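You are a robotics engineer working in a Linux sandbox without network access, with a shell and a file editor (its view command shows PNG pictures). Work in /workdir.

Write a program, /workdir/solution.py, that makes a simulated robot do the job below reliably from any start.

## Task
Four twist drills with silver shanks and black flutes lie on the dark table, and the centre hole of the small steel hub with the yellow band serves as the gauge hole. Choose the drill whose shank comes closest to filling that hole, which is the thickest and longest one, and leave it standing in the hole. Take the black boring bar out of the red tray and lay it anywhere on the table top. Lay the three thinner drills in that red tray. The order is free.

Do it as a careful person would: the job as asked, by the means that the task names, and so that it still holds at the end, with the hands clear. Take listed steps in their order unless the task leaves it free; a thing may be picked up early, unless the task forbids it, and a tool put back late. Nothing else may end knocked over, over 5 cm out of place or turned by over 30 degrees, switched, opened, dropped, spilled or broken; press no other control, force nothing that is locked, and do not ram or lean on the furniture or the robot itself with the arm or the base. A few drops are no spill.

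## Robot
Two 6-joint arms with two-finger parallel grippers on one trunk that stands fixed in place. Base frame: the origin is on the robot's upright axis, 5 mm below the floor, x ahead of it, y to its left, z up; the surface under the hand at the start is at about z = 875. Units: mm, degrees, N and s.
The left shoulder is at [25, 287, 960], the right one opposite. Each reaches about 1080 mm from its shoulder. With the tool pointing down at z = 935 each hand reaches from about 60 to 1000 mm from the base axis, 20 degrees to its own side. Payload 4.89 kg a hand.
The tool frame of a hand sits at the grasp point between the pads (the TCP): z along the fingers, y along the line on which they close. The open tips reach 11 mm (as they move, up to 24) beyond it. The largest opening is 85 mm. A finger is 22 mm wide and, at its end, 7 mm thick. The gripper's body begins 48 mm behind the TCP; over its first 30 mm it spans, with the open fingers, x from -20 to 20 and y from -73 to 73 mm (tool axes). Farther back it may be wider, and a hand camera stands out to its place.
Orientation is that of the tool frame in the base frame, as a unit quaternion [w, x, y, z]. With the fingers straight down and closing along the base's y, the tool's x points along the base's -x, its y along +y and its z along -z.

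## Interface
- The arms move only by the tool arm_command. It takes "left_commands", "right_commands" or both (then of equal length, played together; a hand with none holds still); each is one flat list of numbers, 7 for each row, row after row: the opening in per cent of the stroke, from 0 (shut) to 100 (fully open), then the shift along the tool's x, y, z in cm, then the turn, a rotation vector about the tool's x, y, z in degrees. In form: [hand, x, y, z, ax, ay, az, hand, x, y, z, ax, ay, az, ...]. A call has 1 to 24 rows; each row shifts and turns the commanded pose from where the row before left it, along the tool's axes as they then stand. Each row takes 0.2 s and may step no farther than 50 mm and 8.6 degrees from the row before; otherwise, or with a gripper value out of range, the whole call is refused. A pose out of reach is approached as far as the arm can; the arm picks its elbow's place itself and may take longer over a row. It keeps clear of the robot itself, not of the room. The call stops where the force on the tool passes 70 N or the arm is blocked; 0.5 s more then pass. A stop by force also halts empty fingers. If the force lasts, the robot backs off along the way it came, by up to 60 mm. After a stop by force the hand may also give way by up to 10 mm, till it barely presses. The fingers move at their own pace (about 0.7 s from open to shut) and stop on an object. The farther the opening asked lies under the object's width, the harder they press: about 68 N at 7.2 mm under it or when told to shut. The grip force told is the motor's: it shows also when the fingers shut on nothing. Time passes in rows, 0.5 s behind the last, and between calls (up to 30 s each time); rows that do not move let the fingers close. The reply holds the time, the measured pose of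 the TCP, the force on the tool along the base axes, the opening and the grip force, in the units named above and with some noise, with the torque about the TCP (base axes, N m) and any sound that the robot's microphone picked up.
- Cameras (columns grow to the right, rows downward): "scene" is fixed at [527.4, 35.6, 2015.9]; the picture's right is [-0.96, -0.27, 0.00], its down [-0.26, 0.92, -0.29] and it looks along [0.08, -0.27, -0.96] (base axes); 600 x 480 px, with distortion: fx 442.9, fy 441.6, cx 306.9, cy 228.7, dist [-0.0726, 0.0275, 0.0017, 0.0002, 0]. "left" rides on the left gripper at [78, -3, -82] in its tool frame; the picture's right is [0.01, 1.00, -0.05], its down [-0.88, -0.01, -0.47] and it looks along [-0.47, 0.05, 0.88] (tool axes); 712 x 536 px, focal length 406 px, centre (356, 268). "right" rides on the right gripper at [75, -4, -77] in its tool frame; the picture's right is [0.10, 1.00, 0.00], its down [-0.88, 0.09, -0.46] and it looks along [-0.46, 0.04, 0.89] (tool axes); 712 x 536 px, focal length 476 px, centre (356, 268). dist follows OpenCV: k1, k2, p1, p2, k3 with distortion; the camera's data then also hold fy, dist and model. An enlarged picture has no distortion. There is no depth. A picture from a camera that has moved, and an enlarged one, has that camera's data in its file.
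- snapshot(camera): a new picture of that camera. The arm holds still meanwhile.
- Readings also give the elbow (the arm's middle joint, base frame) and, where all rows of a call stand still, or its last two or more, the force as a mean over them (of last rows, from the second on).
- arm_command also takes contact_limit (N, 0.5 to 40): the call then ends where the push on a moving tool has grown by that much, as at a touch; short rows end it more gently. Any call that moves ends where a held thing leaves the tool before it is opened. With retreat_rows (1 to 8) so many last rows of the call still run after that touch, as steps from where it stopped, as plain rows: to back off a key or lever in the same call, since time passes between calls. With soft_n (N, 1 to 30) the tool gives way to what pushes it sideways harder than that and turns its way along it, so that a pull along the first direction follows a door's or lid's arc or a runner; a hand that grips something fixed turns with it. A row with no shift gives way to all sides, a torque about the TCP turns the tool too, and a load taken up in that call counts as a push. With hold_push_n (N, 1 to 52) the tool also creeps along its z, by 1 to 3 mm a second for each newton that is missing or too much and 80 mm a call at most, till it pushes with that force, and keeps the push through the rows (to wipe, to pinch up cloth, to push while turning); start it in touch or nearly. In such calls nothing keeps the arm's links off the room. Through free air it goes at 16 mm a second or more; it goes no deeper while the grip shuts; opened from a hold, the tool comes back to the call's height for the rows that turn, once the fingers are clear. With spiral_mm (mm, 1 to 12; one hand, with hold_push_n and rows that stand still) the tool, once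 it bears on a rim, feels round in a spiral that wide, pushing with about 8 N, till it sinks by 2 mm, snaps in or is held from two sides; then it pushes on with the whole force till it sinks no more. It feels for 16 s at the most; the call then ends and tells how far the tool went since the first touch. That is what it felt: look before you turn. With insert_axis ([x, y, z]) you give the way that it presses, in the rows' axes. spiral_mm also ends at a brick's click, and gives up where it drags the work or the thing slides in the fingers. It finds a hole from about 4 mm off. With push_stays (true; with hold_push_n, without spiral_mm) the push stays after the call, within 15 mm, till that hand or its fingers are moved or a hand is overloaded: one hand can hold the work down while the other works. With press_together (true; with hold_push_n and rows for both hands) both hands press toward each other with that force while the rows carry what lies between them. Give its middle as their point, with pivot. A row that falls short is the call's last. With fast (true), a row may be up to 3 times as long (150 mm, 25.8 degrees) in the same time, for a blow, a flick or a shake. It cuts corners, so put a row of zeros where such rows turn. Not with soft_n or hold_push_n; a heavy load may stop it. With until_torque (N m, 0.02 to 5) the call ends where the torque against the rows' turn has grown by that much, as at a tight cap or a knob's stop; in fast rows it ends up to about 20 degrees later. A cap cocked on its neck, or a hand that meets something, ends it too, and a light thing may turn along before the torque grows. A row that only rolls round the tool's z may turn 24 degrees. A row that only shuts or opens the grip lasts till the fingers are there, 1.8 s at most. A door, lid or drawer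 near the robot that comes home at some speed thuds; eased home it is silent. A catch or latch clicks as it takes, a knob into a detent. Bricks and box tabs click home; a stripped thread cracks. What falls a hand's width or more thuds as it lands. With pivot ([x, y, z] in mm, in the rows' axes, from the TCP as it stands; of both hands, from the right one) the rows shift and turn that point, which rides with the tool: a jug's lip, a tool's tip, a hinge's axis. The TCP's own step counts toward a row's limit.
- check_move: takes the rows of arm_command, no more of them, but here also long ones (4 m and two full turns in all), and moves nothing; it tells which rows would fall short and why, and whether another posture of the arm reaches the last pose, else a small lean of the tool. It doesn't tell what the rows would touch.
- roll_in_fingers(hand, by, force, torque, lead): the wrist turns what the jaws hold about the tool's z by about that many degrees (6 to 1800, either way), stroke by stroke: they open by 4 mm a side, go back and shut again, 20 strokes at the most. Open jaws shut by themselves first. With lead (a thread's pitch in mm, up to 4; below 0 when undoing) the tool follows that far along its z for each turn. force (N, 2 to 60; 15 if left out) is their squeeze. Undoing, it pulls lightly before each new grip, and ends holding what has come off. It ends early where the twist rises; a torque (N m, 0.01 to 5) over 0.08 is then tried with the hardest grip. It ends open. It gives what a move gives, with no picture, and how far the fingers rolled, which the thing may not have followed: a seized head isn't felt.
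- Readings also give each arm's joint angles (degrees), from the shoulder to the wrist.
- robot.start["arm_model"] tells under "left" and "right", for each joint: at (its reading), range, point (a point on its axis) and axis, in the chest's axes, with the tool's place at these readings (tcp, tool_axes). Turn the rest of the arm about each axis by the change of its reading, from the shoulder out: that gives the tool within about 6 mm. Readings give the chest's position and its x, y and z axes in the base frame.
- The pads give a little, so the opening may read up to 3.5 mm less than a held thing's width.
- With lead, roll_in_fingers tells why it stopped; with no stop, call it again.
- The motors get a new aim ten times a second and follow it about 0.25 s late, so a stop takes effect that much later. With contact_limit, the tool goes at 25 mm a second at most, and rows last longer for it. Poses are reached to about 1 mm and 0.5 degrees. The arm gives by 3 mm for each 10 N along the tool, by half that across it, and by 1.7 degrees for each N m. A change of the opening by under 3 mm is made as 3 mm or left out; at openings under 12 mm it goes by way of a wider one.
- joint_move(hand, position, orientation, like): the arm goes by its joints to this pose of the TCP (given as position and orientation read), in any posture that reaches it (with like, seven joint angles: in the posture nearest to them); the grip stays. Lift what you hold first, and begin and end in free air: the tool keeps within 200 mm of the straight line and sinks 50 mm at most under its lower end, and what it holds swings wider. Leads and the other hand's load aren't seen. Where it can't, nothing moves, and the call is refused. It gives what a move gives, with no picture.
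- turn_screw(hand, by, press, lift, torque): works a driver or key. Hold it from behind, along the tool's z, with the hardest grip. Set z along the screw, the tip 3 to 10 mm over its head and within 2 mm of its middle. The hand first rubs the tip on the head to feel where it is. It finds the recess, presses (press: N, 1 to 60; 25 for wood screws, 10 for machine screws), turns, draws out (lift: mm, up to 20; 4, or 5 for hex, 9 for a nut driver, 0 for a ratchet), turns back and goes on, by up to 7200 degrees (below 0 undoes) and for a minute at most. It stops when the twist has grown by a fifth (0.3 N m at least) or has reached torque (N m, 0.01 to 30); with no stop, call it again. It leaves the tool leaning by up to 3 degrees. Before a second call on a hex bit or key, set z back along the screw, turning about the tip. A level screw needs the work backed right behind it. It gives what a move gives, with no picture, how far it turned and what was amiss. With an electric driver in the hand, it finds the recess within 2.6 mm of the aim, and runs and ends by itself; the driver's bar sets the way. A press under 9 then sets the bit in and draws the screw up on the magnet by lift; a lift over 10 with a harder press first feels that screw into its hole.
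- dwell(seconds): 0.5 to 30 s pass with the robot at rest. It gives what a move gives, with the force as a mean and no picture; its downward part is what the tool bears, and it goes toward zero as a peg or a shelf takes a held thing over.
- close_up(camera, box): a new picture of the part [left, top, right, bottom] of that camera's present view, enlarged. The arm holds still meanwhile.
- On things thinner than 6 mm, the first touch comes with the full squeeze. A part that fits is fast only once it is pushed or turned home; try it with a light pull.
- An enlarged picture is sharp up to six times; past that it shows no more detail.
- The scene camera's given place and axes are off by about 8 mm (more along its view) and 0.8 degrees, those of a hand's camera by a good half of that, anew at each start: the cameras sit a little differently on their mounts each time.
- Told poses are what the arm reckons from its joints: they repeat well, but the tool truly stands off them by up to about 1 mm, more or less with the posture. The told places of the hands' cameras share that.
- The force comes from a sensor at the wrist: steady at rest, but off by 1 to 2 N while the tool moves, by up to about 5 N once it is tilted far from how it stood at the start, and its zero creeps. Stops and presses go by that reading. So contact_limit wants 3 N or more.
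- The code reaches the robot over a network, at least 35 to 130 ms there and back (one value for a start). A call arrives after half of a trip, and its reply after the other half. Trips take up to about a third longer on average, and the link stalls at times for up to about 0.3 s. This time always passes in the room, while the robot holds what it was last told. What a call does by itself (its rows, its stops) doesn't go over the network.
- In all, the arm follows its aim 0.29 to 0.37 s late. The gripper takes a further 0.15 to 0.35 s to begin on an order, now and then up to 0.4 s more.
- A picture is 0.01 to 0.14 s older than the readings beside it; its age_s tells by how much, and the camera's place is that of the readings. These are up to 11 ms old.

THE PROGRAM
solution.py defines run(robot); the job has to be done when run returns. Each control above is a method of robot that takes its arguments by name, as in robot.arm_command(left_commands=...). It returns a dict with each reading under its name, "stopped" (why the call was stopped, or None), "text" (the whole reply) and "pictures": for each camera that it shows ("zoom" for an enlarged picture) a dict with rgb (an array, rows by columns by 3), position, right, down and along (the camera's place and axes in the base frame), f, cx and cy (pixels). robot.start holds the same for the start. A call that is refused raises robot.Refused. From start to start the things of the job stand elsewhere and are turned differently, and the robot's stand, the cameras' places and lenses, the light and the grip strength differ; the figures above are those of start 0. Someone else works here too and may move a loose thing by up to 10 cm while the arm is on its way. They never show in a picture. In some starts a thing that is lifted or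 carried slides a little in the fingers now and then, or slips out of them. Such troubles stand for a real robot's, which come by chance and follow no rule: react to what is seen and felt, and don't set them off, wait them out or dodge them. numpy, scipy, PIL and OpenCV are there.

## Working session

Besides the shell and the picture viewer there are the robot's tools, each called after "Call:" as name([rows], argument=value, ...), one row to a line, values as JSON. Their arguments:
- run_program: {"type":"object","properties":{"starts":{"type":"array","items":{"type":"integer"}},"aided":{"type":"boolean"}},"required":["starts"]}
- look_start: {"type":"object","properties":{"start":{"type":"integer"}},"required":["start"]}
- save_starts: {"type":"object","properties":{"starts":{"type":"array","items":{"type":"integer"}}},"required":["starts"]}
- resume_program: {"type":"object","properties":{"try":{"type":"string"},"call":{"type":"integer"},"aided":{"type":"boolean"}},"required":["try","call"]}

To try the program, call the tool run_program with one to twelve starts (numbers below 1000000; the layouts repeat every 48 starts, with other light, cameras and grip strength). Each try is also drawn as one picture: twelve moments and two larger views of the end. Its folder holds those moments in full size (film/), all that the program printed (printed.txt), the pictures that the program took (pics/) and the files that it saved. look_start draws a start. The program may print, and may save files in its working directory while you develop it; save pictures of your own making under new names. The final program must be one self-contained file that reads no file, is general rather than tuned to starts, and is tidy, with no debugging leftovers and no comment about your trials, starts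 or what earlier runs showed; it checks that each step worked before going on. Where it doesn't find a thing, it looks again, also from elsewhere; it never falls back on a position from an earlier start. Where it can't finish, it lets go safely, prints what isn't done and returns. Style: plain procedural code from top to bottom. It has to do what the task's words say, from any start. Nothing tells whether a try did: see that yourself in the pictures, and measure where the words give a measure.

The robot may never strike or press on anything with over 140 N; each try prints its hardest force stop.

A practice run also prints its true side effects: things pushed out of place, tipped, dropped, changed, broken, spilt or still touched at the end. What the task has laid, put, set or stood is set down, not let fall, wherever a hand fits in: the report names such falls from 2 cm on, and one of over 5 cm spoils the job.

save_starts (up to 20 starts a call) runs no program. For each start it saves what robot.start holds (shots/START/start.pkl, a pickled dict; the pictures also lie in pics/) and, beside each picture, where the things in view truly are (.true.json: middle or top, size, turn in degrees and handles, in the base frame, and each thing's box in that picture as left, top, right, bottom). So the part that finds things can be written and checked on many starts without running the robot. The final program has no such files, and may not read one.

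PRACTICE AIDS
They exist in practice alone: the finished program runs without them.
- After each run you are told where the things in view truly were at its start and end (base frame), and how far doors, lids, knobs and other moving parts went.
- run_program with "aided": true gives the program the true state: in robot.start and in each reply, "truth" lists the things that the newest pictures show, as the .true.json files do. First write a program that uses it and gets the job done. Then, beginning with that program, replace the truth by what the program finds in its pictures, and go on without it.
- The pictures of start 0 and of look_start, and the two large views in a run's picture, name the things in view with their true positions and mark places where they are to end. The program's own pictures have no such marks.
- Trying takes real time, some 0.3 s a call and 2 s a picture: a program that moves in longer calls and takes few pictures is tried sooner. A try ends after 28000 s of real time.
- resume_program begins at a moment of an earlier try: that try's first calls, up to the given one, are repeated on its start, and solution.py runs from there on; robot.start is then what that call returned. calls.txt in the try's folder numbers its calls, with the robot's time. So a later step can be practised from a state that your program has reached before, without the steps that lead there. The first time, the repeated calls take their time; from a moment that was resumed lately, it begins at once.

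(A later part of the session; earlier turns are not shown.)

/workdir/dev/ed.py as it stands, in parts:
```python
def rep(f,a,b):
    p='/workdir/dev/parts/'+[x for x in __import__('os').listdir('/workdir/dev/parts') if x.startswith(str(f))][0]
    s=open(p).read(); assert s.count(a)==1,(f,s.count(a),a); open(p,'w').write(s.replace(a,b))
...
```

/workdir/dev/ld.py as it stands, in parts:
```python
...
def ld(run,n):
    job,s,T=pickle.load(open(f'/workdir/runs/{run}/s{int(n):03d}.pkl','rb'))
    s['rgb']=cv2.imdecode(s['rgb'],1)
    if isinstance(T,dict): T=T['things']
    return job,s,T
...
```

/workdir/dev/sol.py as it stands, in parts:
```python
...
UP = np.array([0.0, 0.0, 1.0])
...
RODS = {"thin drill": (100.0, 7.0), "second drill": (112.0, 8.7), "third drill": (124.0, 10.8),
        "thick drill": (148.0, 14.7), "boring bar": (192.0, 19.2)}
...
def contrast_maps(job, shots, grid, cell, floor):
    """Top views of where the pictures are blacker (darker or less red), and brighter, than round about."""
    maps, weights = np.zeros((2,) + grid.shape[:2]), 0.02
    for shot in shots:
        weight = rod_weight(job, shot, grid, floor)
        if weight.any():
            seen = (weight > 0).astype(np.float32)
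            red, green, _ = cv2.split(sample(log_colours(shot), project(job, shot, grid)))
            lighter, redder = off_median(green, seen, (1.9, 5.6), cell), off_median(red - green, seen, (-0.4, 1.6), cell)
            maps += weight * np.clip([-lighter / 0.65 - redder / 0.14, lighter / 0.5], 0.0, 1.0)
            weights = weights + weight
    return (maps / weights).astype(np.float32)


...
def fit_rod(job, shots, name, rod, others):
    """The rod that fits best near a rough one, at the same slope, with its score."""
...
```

```bash
cd /workdir/dev; cat parts/55_look.py parts/60_grasp.py
```

```text
# ---------------------------------------------------------------- looking round

# Views that cover the table, the space under the tray and the tray: target, heading, pitch, distance.
VIEWS = (((-80, -340, 0), 30, 12, 350), ((40, -230, 0), 0, 38, 330), ((-110, -120, 0), 90, 48, 340),
         ((-20, -10, 85), 90, 25, 290), ((110, -120, 0), 90, 48, 340), ((190, -330, 0), 135, 12, 350))


def look_round(job, hand, stray=0.0):
    """Pictures of the whole work area by one hand; `stray` shifts the viewpoints at random."""
    shots = []
    for target, heading, pitch, distance in VIEWS:
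        shift = job["rng"].uniform(-stray, stray, 3)
        posture = aim_camera(job, hand, target + shift * (1, 0.5, 0), heading + shift[2] / 2, pitch, distance)
        if posture is not None and travel(job, hand, posture):
            set_fingers(job, hand, STROKE)
            shots.append(shoot(job, hand))
    return shots


def in_sight(job, shots, name, rod):
    """Whether the pictures would show nearly all of a lying rod."""
    points = rod_balls(name, rod)[None, :, :3]
    return np.mean(sum(rod_weight(job, shot, points, floor_under(rod)) for shot in shots) > 0.2) > 0.8


def check_rod(job, shots, name):
    """Bring a known rod's place up to date, or forget it if the pictures show that it isn't there."""
    rod = job["rods"][name]
    if in_sight(job, shots, name, rod):
        del job["rods"][name]
        seen = fit_rod(job, shots, name, rod, job["rods"].items())
        note(job, "check", name, seen, rod)  #DEV
        if seen["score"] > ROD_SEEN:
            job["rods"][name] = seen


def upright_strip(job, shot, heights, half_width, ahead):
    """The pixels of an upright strip that faces the camera, so far ahead of the hub's axis."""
    towards = unit((eye_of(job, shot)[0] - job["hub"]) * (1, 1, 0))
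    row = job["hub"] + ahead * towards + np.outer(np.arange(-half_width, half_width + 1), np.cross(UP, towards))
    return project(job, shot, row + heights[:, None, None] * UP)


def shank_is_home(job, shot):
    """Whether a picture shows the hub's yellow band, a short piece of silver shank over it, and then flutes."""
    joint = BORE_FLOOR + SILVER_SHARE[0] * RODS[GAUGE][0]
    band, shank, flutes = (sample(log_colours(shot), upright_strip(job, shot, np.arange(low, low + 13.0), 4, ahead))
                           for low, ahead in ((BAND_BOTTOM, NECK_RADIUS), (HUB_TOP + 2, 6.0), (joint + 7, 6.0)))
    red, green, blue = band.mean(axis=(0, 1))
    note(job, "home", min(red, green) - blue, shank.mean() - flutes.min(axis=1).mean())  #DEV
    return min(red, green) - blue > 0.5 and shank.mean() - flutes.min(axis=1).mean() > 0.8


def hangs_as_taken(job, hand, shot):
    """Whether the held thick drill's shank shows where it should and in full length, as it doesn't once it has swung."""
    load = job["load"][hand]
    tcp, axes = tool_pose(job, hand)
    end, axis = tcp + axes @ rod_ends(GAUGE, load)[0], axes @ load["axis"]
    front = end + 7.0 * unit(np.cross(np.cross(axis, eye_of(job, shot)[0] - end), axis))
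    heights = np.arange(78.0, -10.0, -0.5)
    pixels = project(job, shot, front + heights[:, None, None] * axis + np.outer(np.arange(-5, 6), axes[:, 1]))
    strip = sample(log_colours(shot), pixels).mean(axis=2)[pixels[..., 1].min(axis=1) > 2.0]
    light, even = strip.mean(axis=1), np.abs(strip[3:] - strip[:-3]).mean(axis=1) < 0.15
    joints = [k for k in range(14, min(72, len(even))) if even[k:k + 90].all() and not even[k - 1]]
    note(job, "hangs", [(heights[k], light[k:k + 40].mean() - light[:k].min()) for k in joints])  #DEV
    return len(even) < 72 or any(light[k:k + 40].mean() - light[:k].min() > 0.4 for k in joints)


def stands_in_hub(job, shot):
    """Whether a picture shows black flutes standing free over the bore, upright or leaning a little."""
    heights = np.arange(72.0, 150.0, 2.0)
    pixels = upright_strip(job, shot, heights, 30, 0.0)
    strip = cv2.blur(sample(log_colours(shot), pixels).mean(axis=2), (5, 1))
    seen = sample(open_view(job, shot, past_tray=False), pixels)[:, 12:-12].min(axis=1) > 0.99
    columns = 30 + np.round(np.outer(np.linspace(-0.1, 0.1, 11), heights)).astype(int)
    left, middle, right = (strip[np.arange(len(heights)), columns + aside] for aside in (-13, 0, 13))
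    darker = np.clip((np.minimum(left, right) - middle) / 0.65, -1.0, 1.0)
    note(job, "standing", np.mean(darker * seen, axis=1).max())  #DEV
    return np.mean(darker * seen, axis=1).max() > 0.5


def missing_rods(job):
    return tuple(name for name in RODS if name not in job["rods"])


def seek_rods(job, shots):
    """Enter those of the missing rods that the pictures show."""
    for kinds, floors in (((BAR,), (TRAY_FLOOR, 0.0)), (DRILLS, (0.0, TRAY_FLOOR))):
        for floor in floors:
            names = tuple(name for name in missing_rods(job) if name in kinds)
            if names:
                job["rods"].update(find_rods(job, shots, names, floor))
                note(job, "seek", names, floor, np.array([[r["score"] for r in x] for x in job["dbg"]]))  #DEV


def note_standing(job, shots):
    """Enter the thick drill as standing in the hub if one of the pictures shows it there."""
    if GAUGE not in job["rods"] and job["hub"] is not None and any(stands_in_hub(job, shot) for shot in shots):
        job["rods"][GAUGE] = {"centre": job["hub"] + (BORE_FLOOR + RODS[GAUGE][0] / 2) * UP, "axis": UP}


def take_stock(job, shots):
    """Bring all that is known of the loose things up to date from pictures of the whole work area."""
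    job["hub"] = find_hub(job, shots)
    job["castings"] = find_castings(job, shots) or job["castings"]
    for name in [name for name, rod in job["rods"].items() if rod["axis"][2] < 0.9]:
        check_rod(job, shots, name)
    note_standing(job, shots)
    seek_rods(job, shots)
    note(job, "stock", job["castings"], job["hub"], job["rods"])  #DEV


def find_cell(job):
    """Find the tray, and with it the table and the fence; then calibrate the hands' cameras and take stock."""
    if not locate_tray(job, [dict(job["robot"].start["pictures"]["scene"], camera="scene")]):
        return False
    shots, calibrated = [], False
    for hand in HANDS:
        if shots:
            park(job, other_hand(hand))
        shots += look_round(job, hand)
        calibrated = calibrate(job, shots)
        if calibrated:
            fit_tray(job, shots)
            job["doubt"] = 0.0
    if calibrated:
        take_stock(job, shots)
    return calibrated


def search(job):
    """Look round anew, with one hand and if need be with the other, till all things are found."""
    shots = []
    for hand in (job["hand"], other_hand(job["hand"])):
        park(job, other_hand(hand))
        job["hand"] = hand
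        shots += look_round(job, hand, stray=50.0)
        if shots:
            take_stock(job, shots)
        if job["hub"] is not None and not missing_rods(job):
            return


# ---------------------------------------------------------------- choosing grips and places
# A grip is (offset of the pinch along the rod, turn of the hand against the rod, tilt of the hand, skew).
# A skew grip swings the rod into line with the pads as they shut. A spot is (x, y, floor, heading).

APPROACH = 55.0  # the straight stretch before a grasp or a setting down
TIP_GAP = 0.8    # between the finger tips and the surface under a rod
SPRING_BACK = 0.3  # by which the tool is pressed in at a touch
HOVER = 36.0     # of the shank's end over the hub
PUSH = 55.0      # by which a rod is pushed aside if it can't be gripped where it lies


def ready_opening(name, skew=0.0):
    angle = np.radians(abs(skew))
    return RODS[name][1] / np.cos(angle) + 2 * PAD_HALF * np.tan(angle) + 19.0


def release_opening(name):
    return RODS[name][1] + 13.0


def grasp_poses(name, centre, heading, grip):
    """Tool poses that hold a lying rod, with the pads' lowest corners just clear of the surface."""
    offset, turn, tilt, skew = np.moveaxis(grip, -1, 0)
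    axes = tool_axes(heading + turn + skew, tilt)
    height = RODS[name][1] / 2 - TIP_GAP
    sine, cosine = np.abs(np.sin(np.radians(tilt))), np.cos(np.radians(tilt))
    x = np.maximum(0.0, PAD_HALF - height / np.maximum(2 * sine, 1e-6))
    z = tip_reach(RODS[name][1]) - (height - (PAD_HALF - x) * sine) / cosine
    pinch = np.stack([np.sign(tilt) * x, 0.0 * x, z], axis=-1)
    return centre + offset[..., None] * level(heading) - np.einsum("...ij,...j->...i", axes, pinch), axes


def picking_poses(name, rod, grip):
    """Tool poses that take a rod; the pads go down to the surface even if it leans on something."""
    centre = np.append(rod["centre"][:2], floor_under(rod) + RODS[name][1] / 2)
    return grasp_poses(name, centre, heading_of(rod["axis"]), grip)


def backed_off(tcp, axes):
    return tcp + 6.0 * UP - APPROACH * axes[..., 2]


def in_hand(name, grip):
    """A rod as a load: its place in the tool frame."""
    tcp, axes = grasp_poses(name, np.zeros(3), 0.0, grip * (1, 1, 1, 0))
    return {"name": name, "grip": grip * (1, 1, 1, 0), "centre": -tcp @ axes, "axis": axes[0]}


def lying_at(name, spots):
    return {"centre": spots[..., :3] + RODS[name][1] / 2 * UP, "axis": level(spots[..., 3])}


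def laying_poses(load, spots):
    return grasp_poses(load["name"], lying_at(load["name"], spots)["centre"], spots[..., 3], load["grip"])


def standing_poses(load, foot, heading):
    """Tool poses that hold a drill upright, with its shank's end at a point."""
    x, y, z = load["axis"]
    axes = tool_axes(heading, np.degrees(np.arctan2(-x, -z)), np.degrees(np.arcsin(y)))
    return foot - axes @ rod_ends(load["name"], load)[0], axes


def stretch_room(job, hand, near, far, axes, opening, load=None, ignore=None):
    """The least clearance on straight stretches of the TCP, each with its own fixed axes."""
    room = np.full(len(near), 1e3)
    spin = inverse(job, hand, near, axes)[:, 5]
    for share in np.linspace(0.0, 1.0, 4):
        live = room > 0.0
        if live.any():
            joints = inverse(job, hand, (near + share * (far - near))[live], axes[live])
            joints[np.abs(joints[:, 5] - spin[live]) > 90.0] = np.nan
            room[live] = np.minimum(room[live], clearance(job, hand, joints, opening, load, True, ignore))
    return room


def tightness(room):
    """The cost of having little room."""
    return np.where(room > 2.5, np.maximum(16.0 - room, 0.0) ** 2 / 45.0, np.inf)


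def way_cost(job, hand, tcp, axes, start):
    return np.nan_to_num(norm((inverse(job, hand, tcp, axes) - start) * JOINT_LEVERS)) / 900.0


def grip_choices(name):
    """All grips of a rod, and what each costs for being awkward; heavy rods are best held near their middle."""
    length = RODS[name][0]
    if name == BAR:
        offsets, leeway = length * np.array([0.06, -0.12, 0.24]), 20.0
    elif name == GAUGE:
        offsets, leeway = (2.0, 22.0, -30.0, 58.0, -64.0), 15.0
    else:
        offsets, leeway = (-0.2 * length, 0.04 * length, 0.24 * length, 10.0 - length / 2, length / 2 - 12.0), 50.0
    grips = np.column_stack(combinations(offsets, (0, 180), (-68, -60, -50, -40, -30, -15, 0, 15, 30, 40),
                                         np.array([-12, -6, 0, 6, 12]) * (2 if name == BAR else 1)))
    offset, _, tilt, skew = grips.T
    return grips, abs(offset - offsets[0]) / leeway + (tilt / 45.0) ** 2 + 2.0 * abs(skew) / skew.max()


def grip_options(job, hand, name, rod, grips, costs):
    """The grips by which a hand can take a lying rod, as (cost, hand, grip, posture)."""
    tcp, axes = picking_poses(name, rod, grips)
    costs = costs + way_cost(job, hand, tcp, axes, joints_now(job, hand))
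    for skew in np.unique(abs(grips[:, 3])):
        some = abs(grips[:, 3]) == skew
        costs[some] += tightness(stretch_room(job, hand, tcp[some], backed_off(tcp, axes)[some], axes[some],
                                              ready_opening(name, skew), ignore=name))
    postures = inverse(job, hand, backed_off(tcp, axes), axes)
    return [(costs[k], hand, grips[k], postures[k]) for k in np.flatnonzero(np.isfinite(costs))]


def spot_options(job, hand, load, floor, start):
    """Spots in the tray or on the table (floor 0) at which a hand can lay its load, and their costs; best first."""
    name = load["name"]
    if floor:
        headings = (np.array([[0], [180]]) + (-40, -20, 0, 20, 40)).ravel()
        spots = np.column_stack(combinations(np.arange(-125, 126, 25), np.arange(-40, 31, 14), [floor], headings))
    else:
        spots = np.column_stack(combinations(np.arange(-150, 301, 45), np.arange(-410, -119, 40), [floor],
                                             np.arange(0, 360, 30)))
    lying = lying_at(name, spots)
    points = lying["centre"] + np.linspace(-0.5, 0.5, 9)[:, None, None] * RODS[name][0] * lying["axis"]
    apart = things_distance(job, points, name).min(axis=0)
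    if floor:
        inside = np.min(TRAY_HALF - abs(points[..., :2]), axis=(0, 2))
        costs = np.maximum(30.0 - apart, 0.0) / 15.0 + np.maximum(28.0 - inside, 0.0) / 10.0
        kept = (apart > 14.0) & (inside > 16.0)
    else:
        wished = 200.0 if name == BAR else 70.0
        inside = table_margin(points).min(axis=0)
        costs = np.maximum(1.0 - apart / wished, 0.0) * 4.0 + np.maximum(70.0 - inside, 0.0) / 25.0
        kept = (apart > 30.0) & (inside > 35.0)
    tcp, axes = laying_poses(load, spots[kept])
    room = stretch_room(job, hand, tcp, tcp + APPROACH * UP, axes, release_opening(name), load, name)
    costs = costs[kept] + tightness(room) + way_cost(job, hand, tcp, axes, start)
    order = np.argsort(costs)[:np.isfinite(costs).sum()]
    return spots[kept][order], costs[order]


def standing_options(job, hand, load, start):
    """Headings from which a hand can stand its drill in the hub, and their costs; best first."""
    headings = np.arange(-180.0, 180.0, 15.0)
    tcp, axes = standing_poses(load, job["hub"] + BORE_FLOOR * UP, headings)
    room = np.minimum(stretch_room(job, hand, tcp + (HUB_TOP + HOVER) * UP, tcp + 56.0 * UP, axes, 40.0, load, GAUGE),
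                      stretch_room(job, hand, tcp, backed_off(tcp, axes), axes, STROKE, ignore=GAUGE))
    costs = tightness(room - 5.0) + way_cost(job, hand, tcp, axes, start)
    order = np.argsort(costs)[:np.isfinite(costs).sum()]
    return headings[order], costs[order]


def stands_up(grips):
    """Which grips hold the thick drill by its flutes, with the fingers pointing towards the shank."""
    offset, turn, tilt, skew = np.moveaxis(grips, -1, 0)
    return (offset > 0) & (offset < 40) & (turn == 0) & (tilt <= -30) & (skew == 0)


def goal_cost(job, name, option):
    """What it costs to take a rod straight to where it belongs by a grip."""
    cost, hand, grip, posture = option
    if name != GAUGE:
        costs = spot_options(job, hand, in_hand(name, grip), 0.0 if name == BAR else TRAY_FLOOR, posture)[1]
    elif stands_up(grip):
        costs = standing_options(job, hand, in_hand(name, grip), posture)[1] + ((grip[2] + 90.0) / 40.0) ** 2
    else:
        costs = []
    return cost + min(costs, default=np.inf)


def cheapest(options, count):
    return sorted(options, key=lambda option: option[0])[:count]


def stopover(job, hand, load, start):
    """A spot on the table from which a held rod can go on to where it belongs by another grip, or None."""
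    name = load["name"]
    grips, costs = grip_choices(name)
    plain = stands_up(grips) if name == GAUGE else costs < 0.7
    for spot in spot_options(job, hand, load, 0.0, start)[0][:60]:
        options = [option for either in HANDS
                   for option in grip_options(job, either, name, lying_at(name, spot), grips[plain], costs[plain])]
        if any(goal_cost(job, name, option) < 7.0 for option in cheapest(options, 3)):
            return spot
    return None


def plan_move(job, name):
    """How to move a rod next: (hand, grip, whether it goes straight to where it belongs), or None."""
    job = with_arms_parked(job)
    grips, costs = grip_choices(name)
    costs = costs + job["rng"].uniform(0.0, 0.6 * job["misses"][name], len(costs))
    options = cheapest([option for hand in HANDS
                        for option in grip_options(job, hand, name, job["rods"][name], grips, costs)], 400)
    total, plan, failures = np.inf, None, collections.Counter()
    for option in options:
        cost, hand, grip, _ = option
        if cost + 0.8 < total and failures[hand, grip[1], grip[2]] < 2 and (name != GAUGE or stands_up(grip)):
            cost = goal_cost(job, name, option)
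            if cost < total:
                total, plan = cost, (hand, grip, True)
            else:
                failures[hand, grip[1], grip[2]] += 1
    for cost, hand, grip, posture in options[:6]:
        if total > max(cost + 6.0, 9.0) and stopover(job, hand, in_hand(name, grip), posture) is not None:
            return hand, grip, False
    return plan


def pushed(name, rod, share, push):
    """Where a rod should come to lie when it is pushed sideways, at a share of its length off its middle."""
    if not share:
        return {"centre": rod["centre"] + PUSH * push, "axis": rod["axis"]}
    pivot = -0.26 * np.sign(share) * RODS[name][0]
    axis = unit(rod["axis"] + PUSH * push / (share * RODS[name][0] - pivot))
    return {"centre": rod["centre"] + pivot * (rod["axis"] - axis), "axis": axis}


def plan_push(job, name):
    """A stroke of the shut fingers that brings a rod to where it can be gripped: (hand, from, to, axes), or None."""
    job, rod = with_arms_parked(job), job["rods"][name]
    length, thickness = RODS[name]
    turn, tilt = combinations(np.arange(0, 360, 15), (-68, -60, -50, -40, 0, 40))
    axes = tool_axes(heading_of(rod["axis"]) + turn, tilt)
    corner = np.sign(tilt)[:, None] * PAD_HALF * axes[..., 0] + tip_reach(0.0) * axes[..., 2]
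    strokes = [(np.inf, None)]
    for share, side in itertools.product((0.0, -0.35, 0.35), (-90.0, 90.0)):
        push = level(heading_of(rod["axis"]) + side)
        after = pushed(name, rod, share, push)
        if table_margin(after["centre"]) < min(50.0, table_margin(rod["centre"])):
            continue
        gain = min([option[0] for hand in HANDS for option in grip_options(job, hand, name, after, *grip_choices(name))],
                   default=10.0) + norm(after["centre"][:2] - WORK_AREA.mean(axis=0)) / 40.0
        first = rod["centre"] + share * length * rod["axis"] + (TIP_GAP - thickness / 2) * UP - corner
        first, last = first - (thickness + 15.0) * push, first + (PUSH - thickness) * push
        for hand in HANDS:
            room = np.min([stretch_room(job, hand, near, far, axes, 0.0, ignore=name) for near, far in
                           ((first, backed_off(first, axes)), (first, last), (last, backed_off(last, axes)))], axis=0)
            costs = gain + tightness(room) + (tilt / 45.0) ** 2 + job["rng"].uniform(0.0, job["misses"][name])
            best = costs.argmin()
            strokes.append((costs[best], (hand, first[best], last[best], axes[best])))
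    return cheapest(strokes, 1)[0][1]
```

```bash
cd /workdir/dev; cat parts/70_handle.py; cat build.sh devtail.py ed.py
```

```text
# ---------------------------------------------------------------- handling the rods

def lower_to_touch(job, hand, tcp, axes):
    """Go to a pose and feel on downwards; gives how far above the pose the tool met something, or None."""
    if not (glide(job, hand, tcp + 4.0 * UP, axes, step=5.0, contact_limit=8.0)
            or glide(job, hand, tcp - 8.0 * UP, axes, step=1.0, contact_limit=5.0)):
        return None
    note(job, "touch", tool_pose(job, hand)[0][2] - tcp[2])  #DEV
    return tool_pose(job, hand)[0][2] - tcp[2]


def feel_surface(job, hand, tcp, axes, gap):
    """Go in along the fingers and touch the surface that should lie `gap` under them; gives its offset, or None."""
    if glide(job, hand, tcp + 6.0 * UP - 25.0 * axes[:, 2], axes, step=5.0, contact_limit=8.0):
        return None
    touch = lower_to_touch(job, hand, tcp - gap * UP, axes)
    return touch if touch is not None and touch < 3.5 else None


def withdraw(job, hand, tcp, axes):
    """Go straight back to a pose in free air, also if a rod slips out on the way."""
    if glide(job, hand, tcp, axes, step=10.0) and not holds_load(job, hand):
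        glide(job, hand, tcp, axes, step=10.0)


def has_moved(before, after):
    return norm(after["centre"] - before["centre"]) > 20.0 or after["axis"] @ before["axis"] < 0.99


def note_hub(job, shots):
    """Bring the hub's place up to date if the pictures show it; tells whether they do."""
    hub = find_hub(job, shots)
    if hub is not None:
        job["hub"] = hub
    return hub is not None


def approach(job, hand, name, grip):
    """Bring the open fingers near a rod; tells whether it still lies there, with room to take it."""
    rod, opening = job["rods"][name], ready_opening(name, grip[3])
    tcp, axes = picking_poses(name, rod, grip)
    job["opening"][hand] = opening
    if not travel(job, hand, inverse(job, hand, backed_off(tcp, axes), axes)[0]):
        return False
    shots = [shoot(job, hand)]
    note_hub(job, shots)
    check_rod(job, shots, name)
    if name not in job["rods"] or has_moved(rod, job["rods"][name]):
        return False
    return stretch_room(job, hand, tcp[None], backed_off(tcp, axes)[None], axes[None], opening, ignore=name)[0] > 0.0


def shut_on(job, hand, name, rod):
    """Shut the fingers; tells whether their width is that of the rod meant. A mistaken drill is renamed."""
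    width = set_fingers(job, hand, 0.0)
    note(job, "width", name, width)  #DEV
    felt = min(DRILLS, key=lambda drill: abs(FLUTE_SPREAD * RODS[drill][1] - 0.8 - width))
    if name == BAR or not 5.0 < width < 18.0:
        return name == BAR and 13.0 < width < 23.0
    mistaken = (felt == GAUGE) != (name == GAUGE)
    if mistaken:
        job["rods"][felt] = rod
    return not mistaken


def pick_up(job, hand, name, grip):
    """Feel for the surface beside a rod that the hand has approached, grip the rod and draw it clear."""
    rod, opening = job["rods"].pop(name), job["opening"][hand]
    tcp, axes = picking_poses(name, rod, grip)
    growth = (tip_reach(RODS[name][1]) - tip_reach(opening)) * -axes[2, 2]
    touch = feel_surface(job, hand, tcp, axes, TIP_GAP + growth)
    if touch is not None:
        tcp = tcp + touch * UP
        glide(job, hand, tcp, axes)
        if shut_on(job, hand, name, rod):
            here, axes_here = tool_pose(job, hand)
            job["load"][hand] = dict(in_hand(name, grip), axis=unit(rod["axis"] @ axes_here * (1, 0, 1)),
                                     centre=(rod["centre"] + touch * UP - here) @ axes_here * (1, 0, 1))
            glide(job, hand, tcp + 6.0 * UP, axes, step=3.0)
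        else:
            set_fingers(job, hand, opening)
    withdraw(job, hand, backed_off(tcp, axes), axes)
    return holds_load(job, hand)


def push_free(job, name):
    """Push a rod out of a place in which no grip fits; it has to be looked for afterwards."""
    stroke = plan_push(job, name)
    note(job, "push", name, stroke and stroke[:3], stroke and stroke[3][:, 2])  #DEV
    if stroke is not None:
        hand, first, last, axes = stroke
        job["hand"], job["opening"][hand] = hand, 0.0
        if park(job, other_hand(hand)) and travel(job, hand, inverse(job, hand, backed_off(first, axes), axes)[0]):
            touch = feel_surface(job, hand, first, axes, TIP_GAP)
            if touch is not None:
                glide(job, hand, first + touch * UP, axes)
                glide(job, hand, last + touch * UP, axes, step=4.0, contact_limit=12.0)
            withdraw(job, hand, backed_off(tool_pose(job, hand)[0], axes), axes)
    del job["rods"][name]


def holds_load(job, hand):
    """Whether the hand has a rod, going by the fingers' width; a load that has slipped out is struck off."""
    load = job["load"][hand]
    if load is not None and job["reading"][hand + "_gripper_width"] < 0.4 * RODS[load["name"]][1]:
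        print(f"The {load['name']} has slipped out of the fingers.")
        job["load"][hand] = None
        job["fallen"].add(load["name"])
    return job["load"][hand] is not None


def carry(job, hand, posture):
    return holds_load(job, hand) and travel(job, hand, posture) & holds_load(job, hand)


def lay_down(job, hand, spots):
    """Lay the held rod at the first of the spots that proves free, and look whether it lies there."""
    load = job["load"][hand]
    name, allowed = load["name"], 6.0
    for spot in spots:
        tcp, axes = laying_poses(load, spot)
        note(job, "lay", name, spot)  #DEV
        if not carry(job, hand, inverse(job, hand, tcp + APPROACH * UP, axes)[0]):
            continue
        shoot(job, hand)  #DEV
        touch = lower_to_touch(job, hand, tcp, axes)
        if touch is not None and touch > 3.0:  # a rod that hangs askew is pressed level
            glide(job, hand, tcp, axes, step=1.5, contact_limit=12.0)
            touch = tool_pose(job, hand)[0][2] - tcp[2]
        if touch is not None and touch < allowed and holds_load(job, hand):
            set_fingers(job, hand, release_opening(name))
            job["load"][hand], job["rods"][name] = None, lying_at(name, spot)
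            job["fallen"].discard(name)
        withdraw(job, hand, tcp + APPROACH * UP, axes)
        if name in job["rods"]:
            check_rod(job, [shoot(job, hand)], name)
            return name in job["rods"]
        allowed = 18.0  # an early touch at two spots means that the rod has slid in the fingers
    return False


def sink_into_bore(job, hand, load, heading):
    """Lower the shank on to the bore, feel round for it if it lands on the rim; tells whether it is home."""
    tcp, axes = standing_poses(load, job["hub"] + BORE_FLOOR * UP, heading)
    depth = HUB_TOP - BORE_FLOOR
    if not glide(job, hand, tcp + (depth + 12.0) * UP, axes, step=4.0, contact_limit=5.0):
        if not glide(job, hand, tcp + (depth - 6.0) * UP, axes, step=1.5, contact_limit=5.0):
            lower_to_touch(job, hand, tcp, axes)
    for spiral in (5.0, 10.0):
        if tool_pose(job, hand)[0][2] - tcp[2] > depth / 2 and holds_load(job, hand):
            shoot(job, hand)  #DEV
            send(job, hand, np.zeros((2, 6)), hold_push_n=8.0, spiral_mm=spiral, insert_axis=(-axes[2]).tolist())
    sunk = tool_pose(job, hand)[0][2] - tcp[2] < depth / 2
    return sunk and holds_load(job, hand) and shank_is_home(job, shoot(job, hand))


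def look_at_hub(job, hand):
    """Look past the held drill whether the hub is still there; tells whether it was seen."""
    headings = standing_options(job, hand, job["load"][hand], joints_now(job, hand))[0]
    for heading, distance in zip(headings[::3], (220.0, 320.0)):
        posture = aim_camera(job, hand, job["hub"], heading, 35.0, distance, aside=0.25 * distance)
        if posture is not None and carry(job, hand, posture) and note_hub(job, [shoot(job, hand)]):
            return True
    return False


def stand_in_hub(job, hand):
    """Stand the held drill in the hub, let go and look whether it stands."""
    load = job["load"][hand]
    for heading in standing_options(job, hand, load, joints_now(job, hand))[0][:7:3]:
        hover, axes = standing_poses(load, job["hub"] + (HUB_TOP + HOVER) * UP, heading)
        note(job, "hub", job["hub"], heading, load["grip"])  #DEV
        if not carry(job, hand, inverse(job, hand, hover, axes)[0]):
            continue
        if not (hangs_as_taken(job, hand, shoot(job, hand)) and sink_into_bore(job, hand, load, heading)):
            withdraw(job, hand, np.append(tool_pose(job, hand)[0][:2], hover[2]), axes)
            return False
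        set_fingers(job, hand, 50.0)
        job["load"][hand] = None
        withdraw(job, hand, backed_off(*tool_pose(job, hand)) - 25.0 * level(heading), axes)
        note_standing(job, [shoot(job, hand)])
        return GAUGE in job["rods"]
    return False


def move_rod(job, name):
    """Take a rod to where it belongs, or to a stopover on the table; tells whether that worked."""
    plan = plan_move(job, name)
    note(job, "plan", name, plan)  #DEV
    if plan is None:
        if not is_done(job, name):
            push_free(job, name)
        return False
    hand, grip, straight = plan
    job["hand"] = hand
    if not (park(job, other_hand(hand)) and approach(job, hand, name, grip) and pick_up(job, hand, name, grip)):
        return False
    load, posture = job["load"][hand], joints_now(job, hand)
    if not straight:
        spot = stopover(with_arms_parked(job), hand, load, posture)
        return spot is not None and lay_down(job, hand, [spot])
    if name == GAUGE:
        return look_at_hub(job, hand) and stand_in_hub(job, hand)
    return lay_down(job, hand, spot_options(job, hand, load, 0.0 if name == BAR else TRAY_FLOOR, posture)[0][:12:4])


def put_aside(job):
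    """Lay whatever the hands still hold on a free part of the table."""
    for hand in HANDS:
        if holds_load(job, hand):
            lay_down(job, hand, spot_options(job, hand, job["load"][hand], 0.0, joints_now(job, hand))[0][:50:10])


# ---------------------------------------------------------------- the job

def is_done(job, name):
    rod = job["rods"].get(name)
    if rod is None:
        return False
    return rod["axis"][2] > 0.9 if name == GAUGE else floor_under(rod) == (0.0 if name == BAR else TRAY_FLOOR)


def needs_work(job, name):
    """A rod that has merely fallen into its place is taken up again and laid properly."""
    return (not is_done(job, name) or name in job["fallen"] - {GAUGE}) and job["misses"][name] < 8


def work(job):
    """Move the rods one by one, the bar first and the thick drill last, looking again after any mishap."""
    for _ in range(40):
        waiting = [name for name in (BAR,) + DRILLS if needs_work(job, name)]
        if not waiting:
            return
        name = min(waiting, key=lambda name: (name == GAUGE, job["misses"][name] // 3))
        if missing_rods(job) or job["hub"] is None:
            search(job)
        if name not in job["rods"] or name == GAUGE and job["hub"] is None:
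            job["misses"][name] += 3
        elif needs_work(job, name) and not move_rod(job, name):
            job["misses"][name] += 1
            put_aside(job)


def new_job(robot):
    start = robot.start
    job = {"robot": robot, "reading": start, "rng": np.random.default_rng(0),
           "arms": {hand: arm_measures(start, hand) for hand in HANDS},
           "opening": dict.fromkeys(HANDS, STROKE), "load": dict.fromkeys(HANDS), "hand": HANDS[-1],
           "mount": {camera: np.zeros(6) for camera in HANDS + ("scene",)}, "eye": {},
           "origin": np.zeros(3), "yaw": 0.0, "doubt": 25.0,
           "castings": [], "hub": None, "rods": {}, "fallen": set(), "misses": dict.fromkeys(RODS, 0)}
    for hand in HANDS:
        tcp, axes = tool_pose(job, hand)
        picture = start["pictures"][hand]
        job["eye"][hand] = (picture["position"] - tcp) @ axes, picture["along"] @ axes
    return job


def run(robot):
    job = new_job(robot)
    dev_start(job)  #DEV
    try:
        if find_cell(job):
            work(job)
    except robot.Refused as refusal:
        print(f"A call was refused: {refusal}")
    put_aside(job)
    for hand in HANDS:
        park(job, hand)
    undone = [name for name in RODS if not is_done(job, name)]
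    print("Not in its place: " + ", ".join(undone) if undone else "The job is done.")
    dev_end(job)  #DEV
#!/bin/bash
cd /workdir/dev
{ cat parts/*.py; printf '\n\ndef note(*a): pass\n'; } > sol.py
if [ "$1" = final ]; then cat parts/*.py | grep -v '#DEV' > ../solution.py; else cat parts/*.py devtail.py "$@" > ../solution.py; fi


DEVLOG = {}
def note(job, *a):
    with np.printoptions(precision=2, suppress=True, linewidth=250), open('log.txt', 'a') as f:
        fm = lambda r: f"{r['centre'].round(1)}h{heading_of(r['axis']):.0f}s{r.get('score', 0):.2f}"
        a = [fm(x) if isinstance(x, dict) and 'centre' in x else {k[:4]: fm(v) for k, v in x.items()} if isinstance(x, dict) and set(x) & set(RODS) else round(x, 2) if isinstance(x, float) else x for x in a]
        print(f"[{DEVLOG.get('n')}] {job['reading']['t']:.1f}", *a, file=f)
def dev_start(job):
    import time, types
    robot = job['robot']; DEVLOG.update(n=0, shots=[], t0=time.time())
    def wrap(name):
        def call(**k):
            DEVLOG['n'] += 1
            r = getattr(robot, name)(**k)
            if name == 'arm_command':
                h = 'left' if 'left_commands' in k else 'right'; j = dict(job, reading=r)
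                snd = [l for l in r['text'].split('\n') if 'sound' in l.lower() or 'heard' in l.lower()]
                note(j, '   ', h, len(k[h + '_commands']) // 7, {a: b for a, b in k.items() if 'comm' not in a} or '', tool_pose(j, h)[0], 'F', r[h + '_ft_force'], 'w', r[h + '_gripper_width'], r['stopped'] or '', snd or '')
            if 'truth' in r and name in ('snapshot', 'close_up'): DEVLOG['truth'] = r['truth']
            return r
        return call
    job['robot'] = types.SimpleNamespace(start=robot.start, Refused=robot.Refused, **{n: wrap(n) for n in ('arm_command', 'snapshot', 'close_up', 'dwell')})
_shoot = shoot
def shoot(job, hand, box=None):
    import pickle, copy
    s = _shoot(job, hand, box)
    T = DEVLOG.pop('truth', None)
    pickle.dump((copy.deepcopy({k: ({a: b for a, b in v.items() if a != 'pictures'} if k == 'reading' else v) for k, v in job.items() if k not in ('robot', 'fit', 'dbg')}),
                 dict(s, rgb=cv2.imencode('.png', s['rgb'])[1]), T), open(f"s{DEVLOG['n']:03d}.pkl", 'wb'))
    if isinstance(T, dict): T = T['things']
    out = []
    for t in T or []:
        if 'centre' in t and 'size' in t and job['doubt'] == 0 and job['rods'] and t['name'][:3] != 'job':
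            key = f"{t['name'][:4]}{t['size'][0]:.0f}" + (str(int(to_cell(job, t['centre'])[0] > 500)) if t['name'][:4] == 'carr' else ''); val = (t['centre'], t['yaw'], t['tilt'])
            if DEVLOG.get(key) != val: out.append(f"{key}{to_cell(job, t['centre']).round()}y{wrapped(t['yaw'] - job['yaw']):.0f}t{t['tilt']}")
            DEVLOG[key] = val
            L = job['load'][hand]
            if L is not None and t['name'][:4] in ('bori', 'twis') and abs(t['size'][0] - RODS[L['name']][0]) < 9:
                tcp, axes = tool_pose(job, hand); out.append(f"INHAND{(to_cell(job, t['centre']) - tcp - axes @ L['centre']).round(1)} h{t['foot_top_z'][1] - t['foot_top_z'][0]}")
    note(job, 'shot', hand, *out)
    return s
def dev_end(job):
    import time
    print('t', round(job['reading']['t']), 'real', round(time.time() - DEVLOG['t0']), list(job['misses'].values()))
def rep(f,a,b):
    p='/workdir/dev/parts/'+[x for x in __import__('os').listdir('/workdir/dev/parts') if x.startswith(str(f))][0]
    s=open(p).read(); assert s.count(a)==1,(f,s.count(a),a); open(p,'w').write(s.replace(a,b))
def repfn(f,name,b):
    import re
    p='/workdir/dev/parts/'+[x for x in __import__('os').listdir('/workdir/dev/parts') if x.startswith(str(f))][0]
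    s=open(p).read(); i=s.index('def '+name+'('); j=s.index('\n\n\n',i)
    open(p,'w').write(s[:i]+b.strip('\n')+s[j:] if b else s[:i]+s[j+3:])
```

```bash
cd /workdir/dev; cat t10.py t11.py t12.py x0.py x3.py ld.py; cat t_rod.py | head -60; nproc; ls /workdir /workdir/runs 2>/dev/null | head -80
```

```text
from ld import *
import sol
run=sys.argv[1]
fs=sorted(glob.glob(f'/workdir/runs/{run}/s*.pkl'))[-12:]
D=[ld(run,f[-7:-4]) for f in fs]; job=D[-1][0]; shots=[d[1] for d in D]
T={}
for d in D:
    for t in d[2]:
        if t['name'] in('twist drill','boring bar'): T[min(RODS,key=lambda k:abs(RODS[k][0]-t['size'][0]))]=t
for n,t in T.items(): print(n,to_cell(job,t['centre']).round(),round(wrapped(t['yaw']-job['yaw'])),t['foot_top_z'][1]-t['foot_top_z'][0])
for ss in (shots[:6],shots[6:],shots):
    j=dict(job,rods={}); t=time.time(); take_stock(j,ss)
    print([f"{n[:4]}{r['centre'].round()}h{heading_of(r['axis']):.0f}p{r['axis'][2]:.2f}s{r['score']:.2f}" for n,r in j['rods'].items()],round(time.time()-t))
from ld import *
run='015_start7'
fs=sorted(glob.glob(f'/workdir/runs/{run}/s*.pkl'))[-12:]
D=[ld(run,f[-7:-4]) for f in fs]; job=D[-1][0]; shots=[d[1] for d in D]
print([len(d[2]) for d in D])
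grid=plane_grid((-200,-100),(200,80),97.,1.); rows=[]
for s in shots:
    w=rod_weight(job,s,grid,85.)
    if w.mean()>0.45:
        m=contrast_maps(job,[s],grid,1.,85.)
        im=sample(gam(s),project(job,s,grid)); c=(np.dstack([m[1],m[0]*0+w/8,m[0]])*255).astype(np.uint8)
        rows.append(np.hstack([im,c]))
mont(rows,2,'/workdir/view/a.png',1.)
from ld import *
R=[];F=[];C=[]
for run in sorted(glob.glob('/workdir/runs/01[134]_*')):
    run=run.split('/')[-1]; k=0
    for f in sorted(glob.glob(f'/workdir/runs/{run}/s*.pkl'))[12:]:
        job,s,T=ld(run,f[-7:-4])
        if any(job['load'].values()): continue
        ref=dict(job,castings=[],rods={},hub=None); setthings(ref,[t for t in T if 'centre' in t])
        rods={n:r for n,r in ref['rods'].items() if r['centre'][2]>85 and n!=GAUGE and in_sight(job,[s],n,r)}
        if not rods: continue
        C.append((run,f[-7:-4],rods,ref['rods']))
        grid=plane_grid((-200,-80),(200,80),90.,1.); seen=(rod_weight(job,s,grid,85.)>0).astype(np.float32)
        red, green, _ = cv2.split(sample(log_colours(s), project(job, s, grid)))
        li, re = off_median(green, seen, (1.9, 5.6), 1.), off_median(red - green, seen, (-0.4, 1.6), 1.)
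        free=seen>0
        for n,r in ref['rods'].items(): free&=segment_distance(grid,*rod_ends(n,r))>15
        for n,r in rods.items():
            if n==BAR: continue
            a,b=rod_ends(n,r); v=[]
            for u,w in ((.05,.33),(.45,.95)):
                m=(segment_distance(grid,a+u*(b-a),a+w*(b-a))<3)&(seen>0); v+=[np.median(li[m]),np.median(re[m])]
            R.append(v+[li[free].std(),re[free].std(),(li+re)[free].std(),np.median((red-green)[free]),np.median(green[free])])
pickle.dump(C,open('tray_cases.pkl','wb'))
R=np.array(R); R=R[~np.isnan(R).any(axis=1)]; print(len(R),len(C))
R=np.column_stack([R,R[:,0]+R[:,1],R[:,2]+R[:,3],R[:,0]-R[:,2]])
print('s_li s_re b_li b_re sd_li sd_re sd_R redness green s_R b_R s-b'); print(np.percentile(R,[2,10,50,90,98],axis=0))
def restore(robot,run,n):
    import pickle
    job=pickle.load(open(f'/workdir/runs/{run}/s{n:03d}.pkl','rb'))[0]
    job['robot']=robot
    if 'left_position' in robot.start: job['reading']=robot.start
    else: job['reading']=robot.dwell(seconds=0.5)
    for h in HANDS: job['opening'][h]=0. if job['load'][h] else min(85.,job['reading'][h+'_gripper_width'])
    dev_start(job); return job
def stage(job,name,spot):
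    spot=np.array(spot,float); j=with_arms_parked(job)
    for cost,hand,grip,_ in cheapest([o for h in HANDS for o in grip_options(j,h,name,job['rods'][name],*grip_choices(name))],300):
        load=in_hand(name,grip); tcp,axes=laying_poses(load,spot)
        if stretch_room(j,hand,tcp[None],backed_off(tcp,axes)[None],axes[None],release_opening(name),load,name)[0]>2: break
    else: print('cannot stage',name); return
    park(job,other_hand(hand))
    if approach(job,hand,name,grip) and pick_up(job,hand,name,grip) and carry(job,hand,inverse(job,hand,backed_off(tcp,axes),axes)[0]):
        glide(job,hand,tcp,axes,step=6.); set_fingers(job,hand,release_opening(name)); job['load'][hand]=None; job['fallen'].add(name)
        glide(job,hand,backed_off(tcp,axes),axes)
    else: print('stage failed',name)
def run(robot):
    job=restore(robot,'014_start7',int(sorted(f for f in __import__('os').listdir('/workdir/runs/014_start7') if f.endswith('.pkl'))[12][1:4]))
    print(job['hub'],job['castings'])
    stage(job,BAR,(70,-45,114,50))
    stage(job,DRILLS[0],(-50,-52,114,-70))
    stage(job,DRILLS[1],(-130,-45,114,110))
    h=job['hub']; stage(job,DRILLS[2],(h[0]-45,h[1]+32,15,0))
    c=job['castings'][0]; stage(job,GAUGE,(c[0]-75,c[1]-25,50,110))
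    for hand in HANDS:
        park(job,other_hand(hand)); look_round(job,hand,stray=50.)
    print(DEVLOG['n'])
from off import *
from sol import *
import glob,sys
def ld(run,n):
    job,s,T=pickle.load(open(f'/workdir/runs/{run}/s{int(n):03d}.pkl','rb'))
    s['rgb']=cv2.imdecode(s['rgb'],1)
    if isinstance(T,dict): T=T['things']
    return job,s,T
def gam(s): return (255*(s['rgb'][:,:,::-1]/255.)**0.7).astype(np.uint8).copy()
if __name__=='__main__':
    ims=[]
    for n in sys.argv[3:]:
        im=gam(ld(sys.argv[1],n)[1]); cv2.putText(im,n,(5,20),0,.7,(0,255,255),2); ims.append(im)
    mont(ims,min(3,len(ims)),'/workdir/view/a.png',float(sys.argv[2]))
from off import *
from sol import *
import glob
for f in sorted(glob.glob('cal/*.pkl')):
    s=int(f[4:-4]); job,shots=pickle.load(open(f,'rb')); ref=dict(job,castings=[],rods={},hub=None); setthings(ref,truth(s))
    job['castings']=find_castings(job,shots); job['hub']=find_hub(job,shots)
    t=time.time(); R=find_rods(job,shots,DRILLS,0.); t1=time.time()
    sc=np.array([[r['score'] for r in x] for x in job['dbg']])
    R.update(find_rods(job,shots,(BAR,),TRAY_FLOOR)); sb=[round(float(x[0]['score']),2) for x in job['dbg']]
    o=''
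    for n,r in R.items():
        q=ref['rods'].get(n)
        if q: d=r['centre']-q['centre']; o+=f" {n[:4]} {r['score']:.2f}({d@q['axis']:.0f},{d@np.cross(UP,q['axis']):.1f},{wrapped(heading_of(r['axis'])-heading_of(q['axis'])):.0f})"
    print(s,o,'own',sc[:4].argmax(1),'rest',sc[4:].max(1),sb[1:],round(t1-t,1))
2
/workdir:
dev
pics
runs
shots
solution.py
start0
view

/workdir/runs:
004_start43
005_start43
007_start13
007_start3
007_start33
007_start43
008_start109
008_start12
008_start139
008_start14
008_start18
008_start22
008_start27
008_start29
008_start42
008_start46
009_start0
009_start1
010_start1
011_start2
011_start3
011_start4
011_start5
012_start3
013_start12
013_start13
013_start18
013_start27
013_start31
013_start42
013_start43
013_start46
014_start13
014_start6
014_start60
014_start7
014_start79
014_start94
015_start7
```

```bash
cd /workdir/dev; cat > t13.py <<'E'
from ld import *
C=pickle.load(open('tray_cases.pkl','rb')); R=[]
for run,n,rods,allr in C[::2]:
    job,s,T=ld(run,n)
    for name,r in rods.items():
        f=fit_rod(job,[s],name,r,[(k,v) for k,v in allr.items() if k!=name])
        g=fit_rod(job,[s],name,dict(r,axis=-r['axis']),[(k,v) for k,v in allr.items() if k!=name])
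        e=fit_rod(job,[s],name,r,list(allr.items()))
        d=f['centre']-r['centre']
        R.append([list(RODS).index(name),f['score'],g['score'],e['score'],abs(d@r['axis']),abs(d@np.cross(UP,r['axis']))])
R=np.array(R)
for k in range(5):
    print(k,(R[:,0]==k).sum()); print(np.percentile(R[R[:,0]==k,1:],[0,50,100],axis=0).round(2)) if (R[:,0]==k).any() else 0
E
./build.sh; python3 t13.py
python3 - <<'E'
from ed import *
rep(50,'''            maps += weight * np.clip([-lighter / 0.65 - redder / 0.14, lighter / 0.5], 0.0, 1.0)
''','''            black = np.clip(-(lighter + redder) / 0.8 if floor else -lighter / 0.65 - redder / 0.14, 0.0, 1.0)
            silver = np.clip(-redder / 0.4 if floor else lighter / 0.5, 0.0, 1.0 - black * bool(floor))
            maps += weight * np.array([black, silver])
''')
E
./build.sh; python3 t13.py; python3 t10.py 015_start7
```

```text
0 34
[[ 0.34  0.34  0.07  0.    0.  ]
 [ 0.7   0.47  0.14  1.    1.  ]
 [ 0.83  0.58  0.23 18.    3.  ]]
1 23
[[0.41 0.41 0.06 0.   0.  ]
 [0.67 0.46 0.12 2.   1.  ]
 [0.85 0.52 0.31 5.   4.  ]]
2 18
[[ 0.56  0.46  0.04  0.    0.  ]
 [ 0.73  0.5   0.09  1.5   0.  ]
 [ 0.83  0.66  0.18 15.    1.  ]]
3 0
4 9
[[0.6  0.46 0.03 0.   0.  ]
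 [0.61 0.49 0.07 3.   2.  ]
 [0.82 0.62 0.08 7.   3.  ]]
0 34
[[0.56 0.28 0.01 0.   0.  ]
 [0.92 0.49 0.04 1.   0.  ]
 [1.02 0.55 0.19 5.   1.  ]]
1 23
[[0.7  0.35 0.01 0.   0.  ]
 [0.87 0.47 0.03 1.   0.  ]
 [0.97 0.54 0.06 5.   2.  ]]
2 18
[[0.71 0.25 0.02 0.   0.  ]
 [0.94 0.49 0.03 1.   0.  ]
 [1.04 0.58 0.08 6.   1.  ]]
3 0
4 9
[[0.56 0.43 0.   0.   0.  ]
 [0.84 0.6  0.03 3.   1.  ]
 [0.91 0.62 0.05 7.   1.  ]]
['bori[ 56. -14. 108.]h36p-0.14s0.75', 'seco[ 210. -200.    4.]h6p0.00s0.88', 'thic[ 284. -314.    7.]h77p0.00s0.84', 'thir[ 29. -19.  90.]h36p0.00s0.69', 'thin[-133.  -36.   99.]h113p-0.26s0.84'] 14
['bori[64.  0. 95.]h33p0.00s0.59', 'seco[ 211. -201.    4.]h7p0.00s0.88', 'thic[ 284. -314.    7.]h78p0.00s0.77', 'thir[-129.  -40.  106.]h112p-0.26s0.62', 'thin[-48. -40. 101.]h-60p0.26s0.73'] 12
['bori[61. -4. 95.]h32p0.00s0.74', 'seco[ 210. -201.    4.]h6p0.00s0.87', 'thic[ 284. -314.    7.]h77p0.00s0.81', 'thir[-129.  -40.  106.]h112p-0.26s0.60', 'thin[-49. -41. 107.]h-64p0.37s0.70'] 14
```

```bash
cd /workdir/dev; python3 t11.py; tail -5 ../runs/015_start7/log.txt | cut -c1-200; ls ../runs/015_start7 | head -50
```

```text
[0, 0, 0, 0, 0, 0, 0, 0, 0, 0, 0, 0]
[91] 231.1 shot left
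[92] 234.1     left 11  [ 101.12 -287.31  180.9 ] F [0.9, 0.9, 0.9] w 85.1  
[93] 234.1 shot left
[94] 237.3     left 12  [ 162.2  -346.81  246.  ] F [-0.1, -0.6, -0.9] w 85.1  
[95] 237.3 shot left
calls.txt
film
film.png
log.txt
pics
printed.txt
s004.pkl
s018.pkl
s031.pkl
s044.pkl
s057.pkl
s072.pkl
s074.pkl
s076.pkl
s078.pkl
s080.pkl
s082.pkl
s085.pkl
s087.pkl
s089.pkl
s091.pkl
s093.pkl
s095.pkl
solution.py
```

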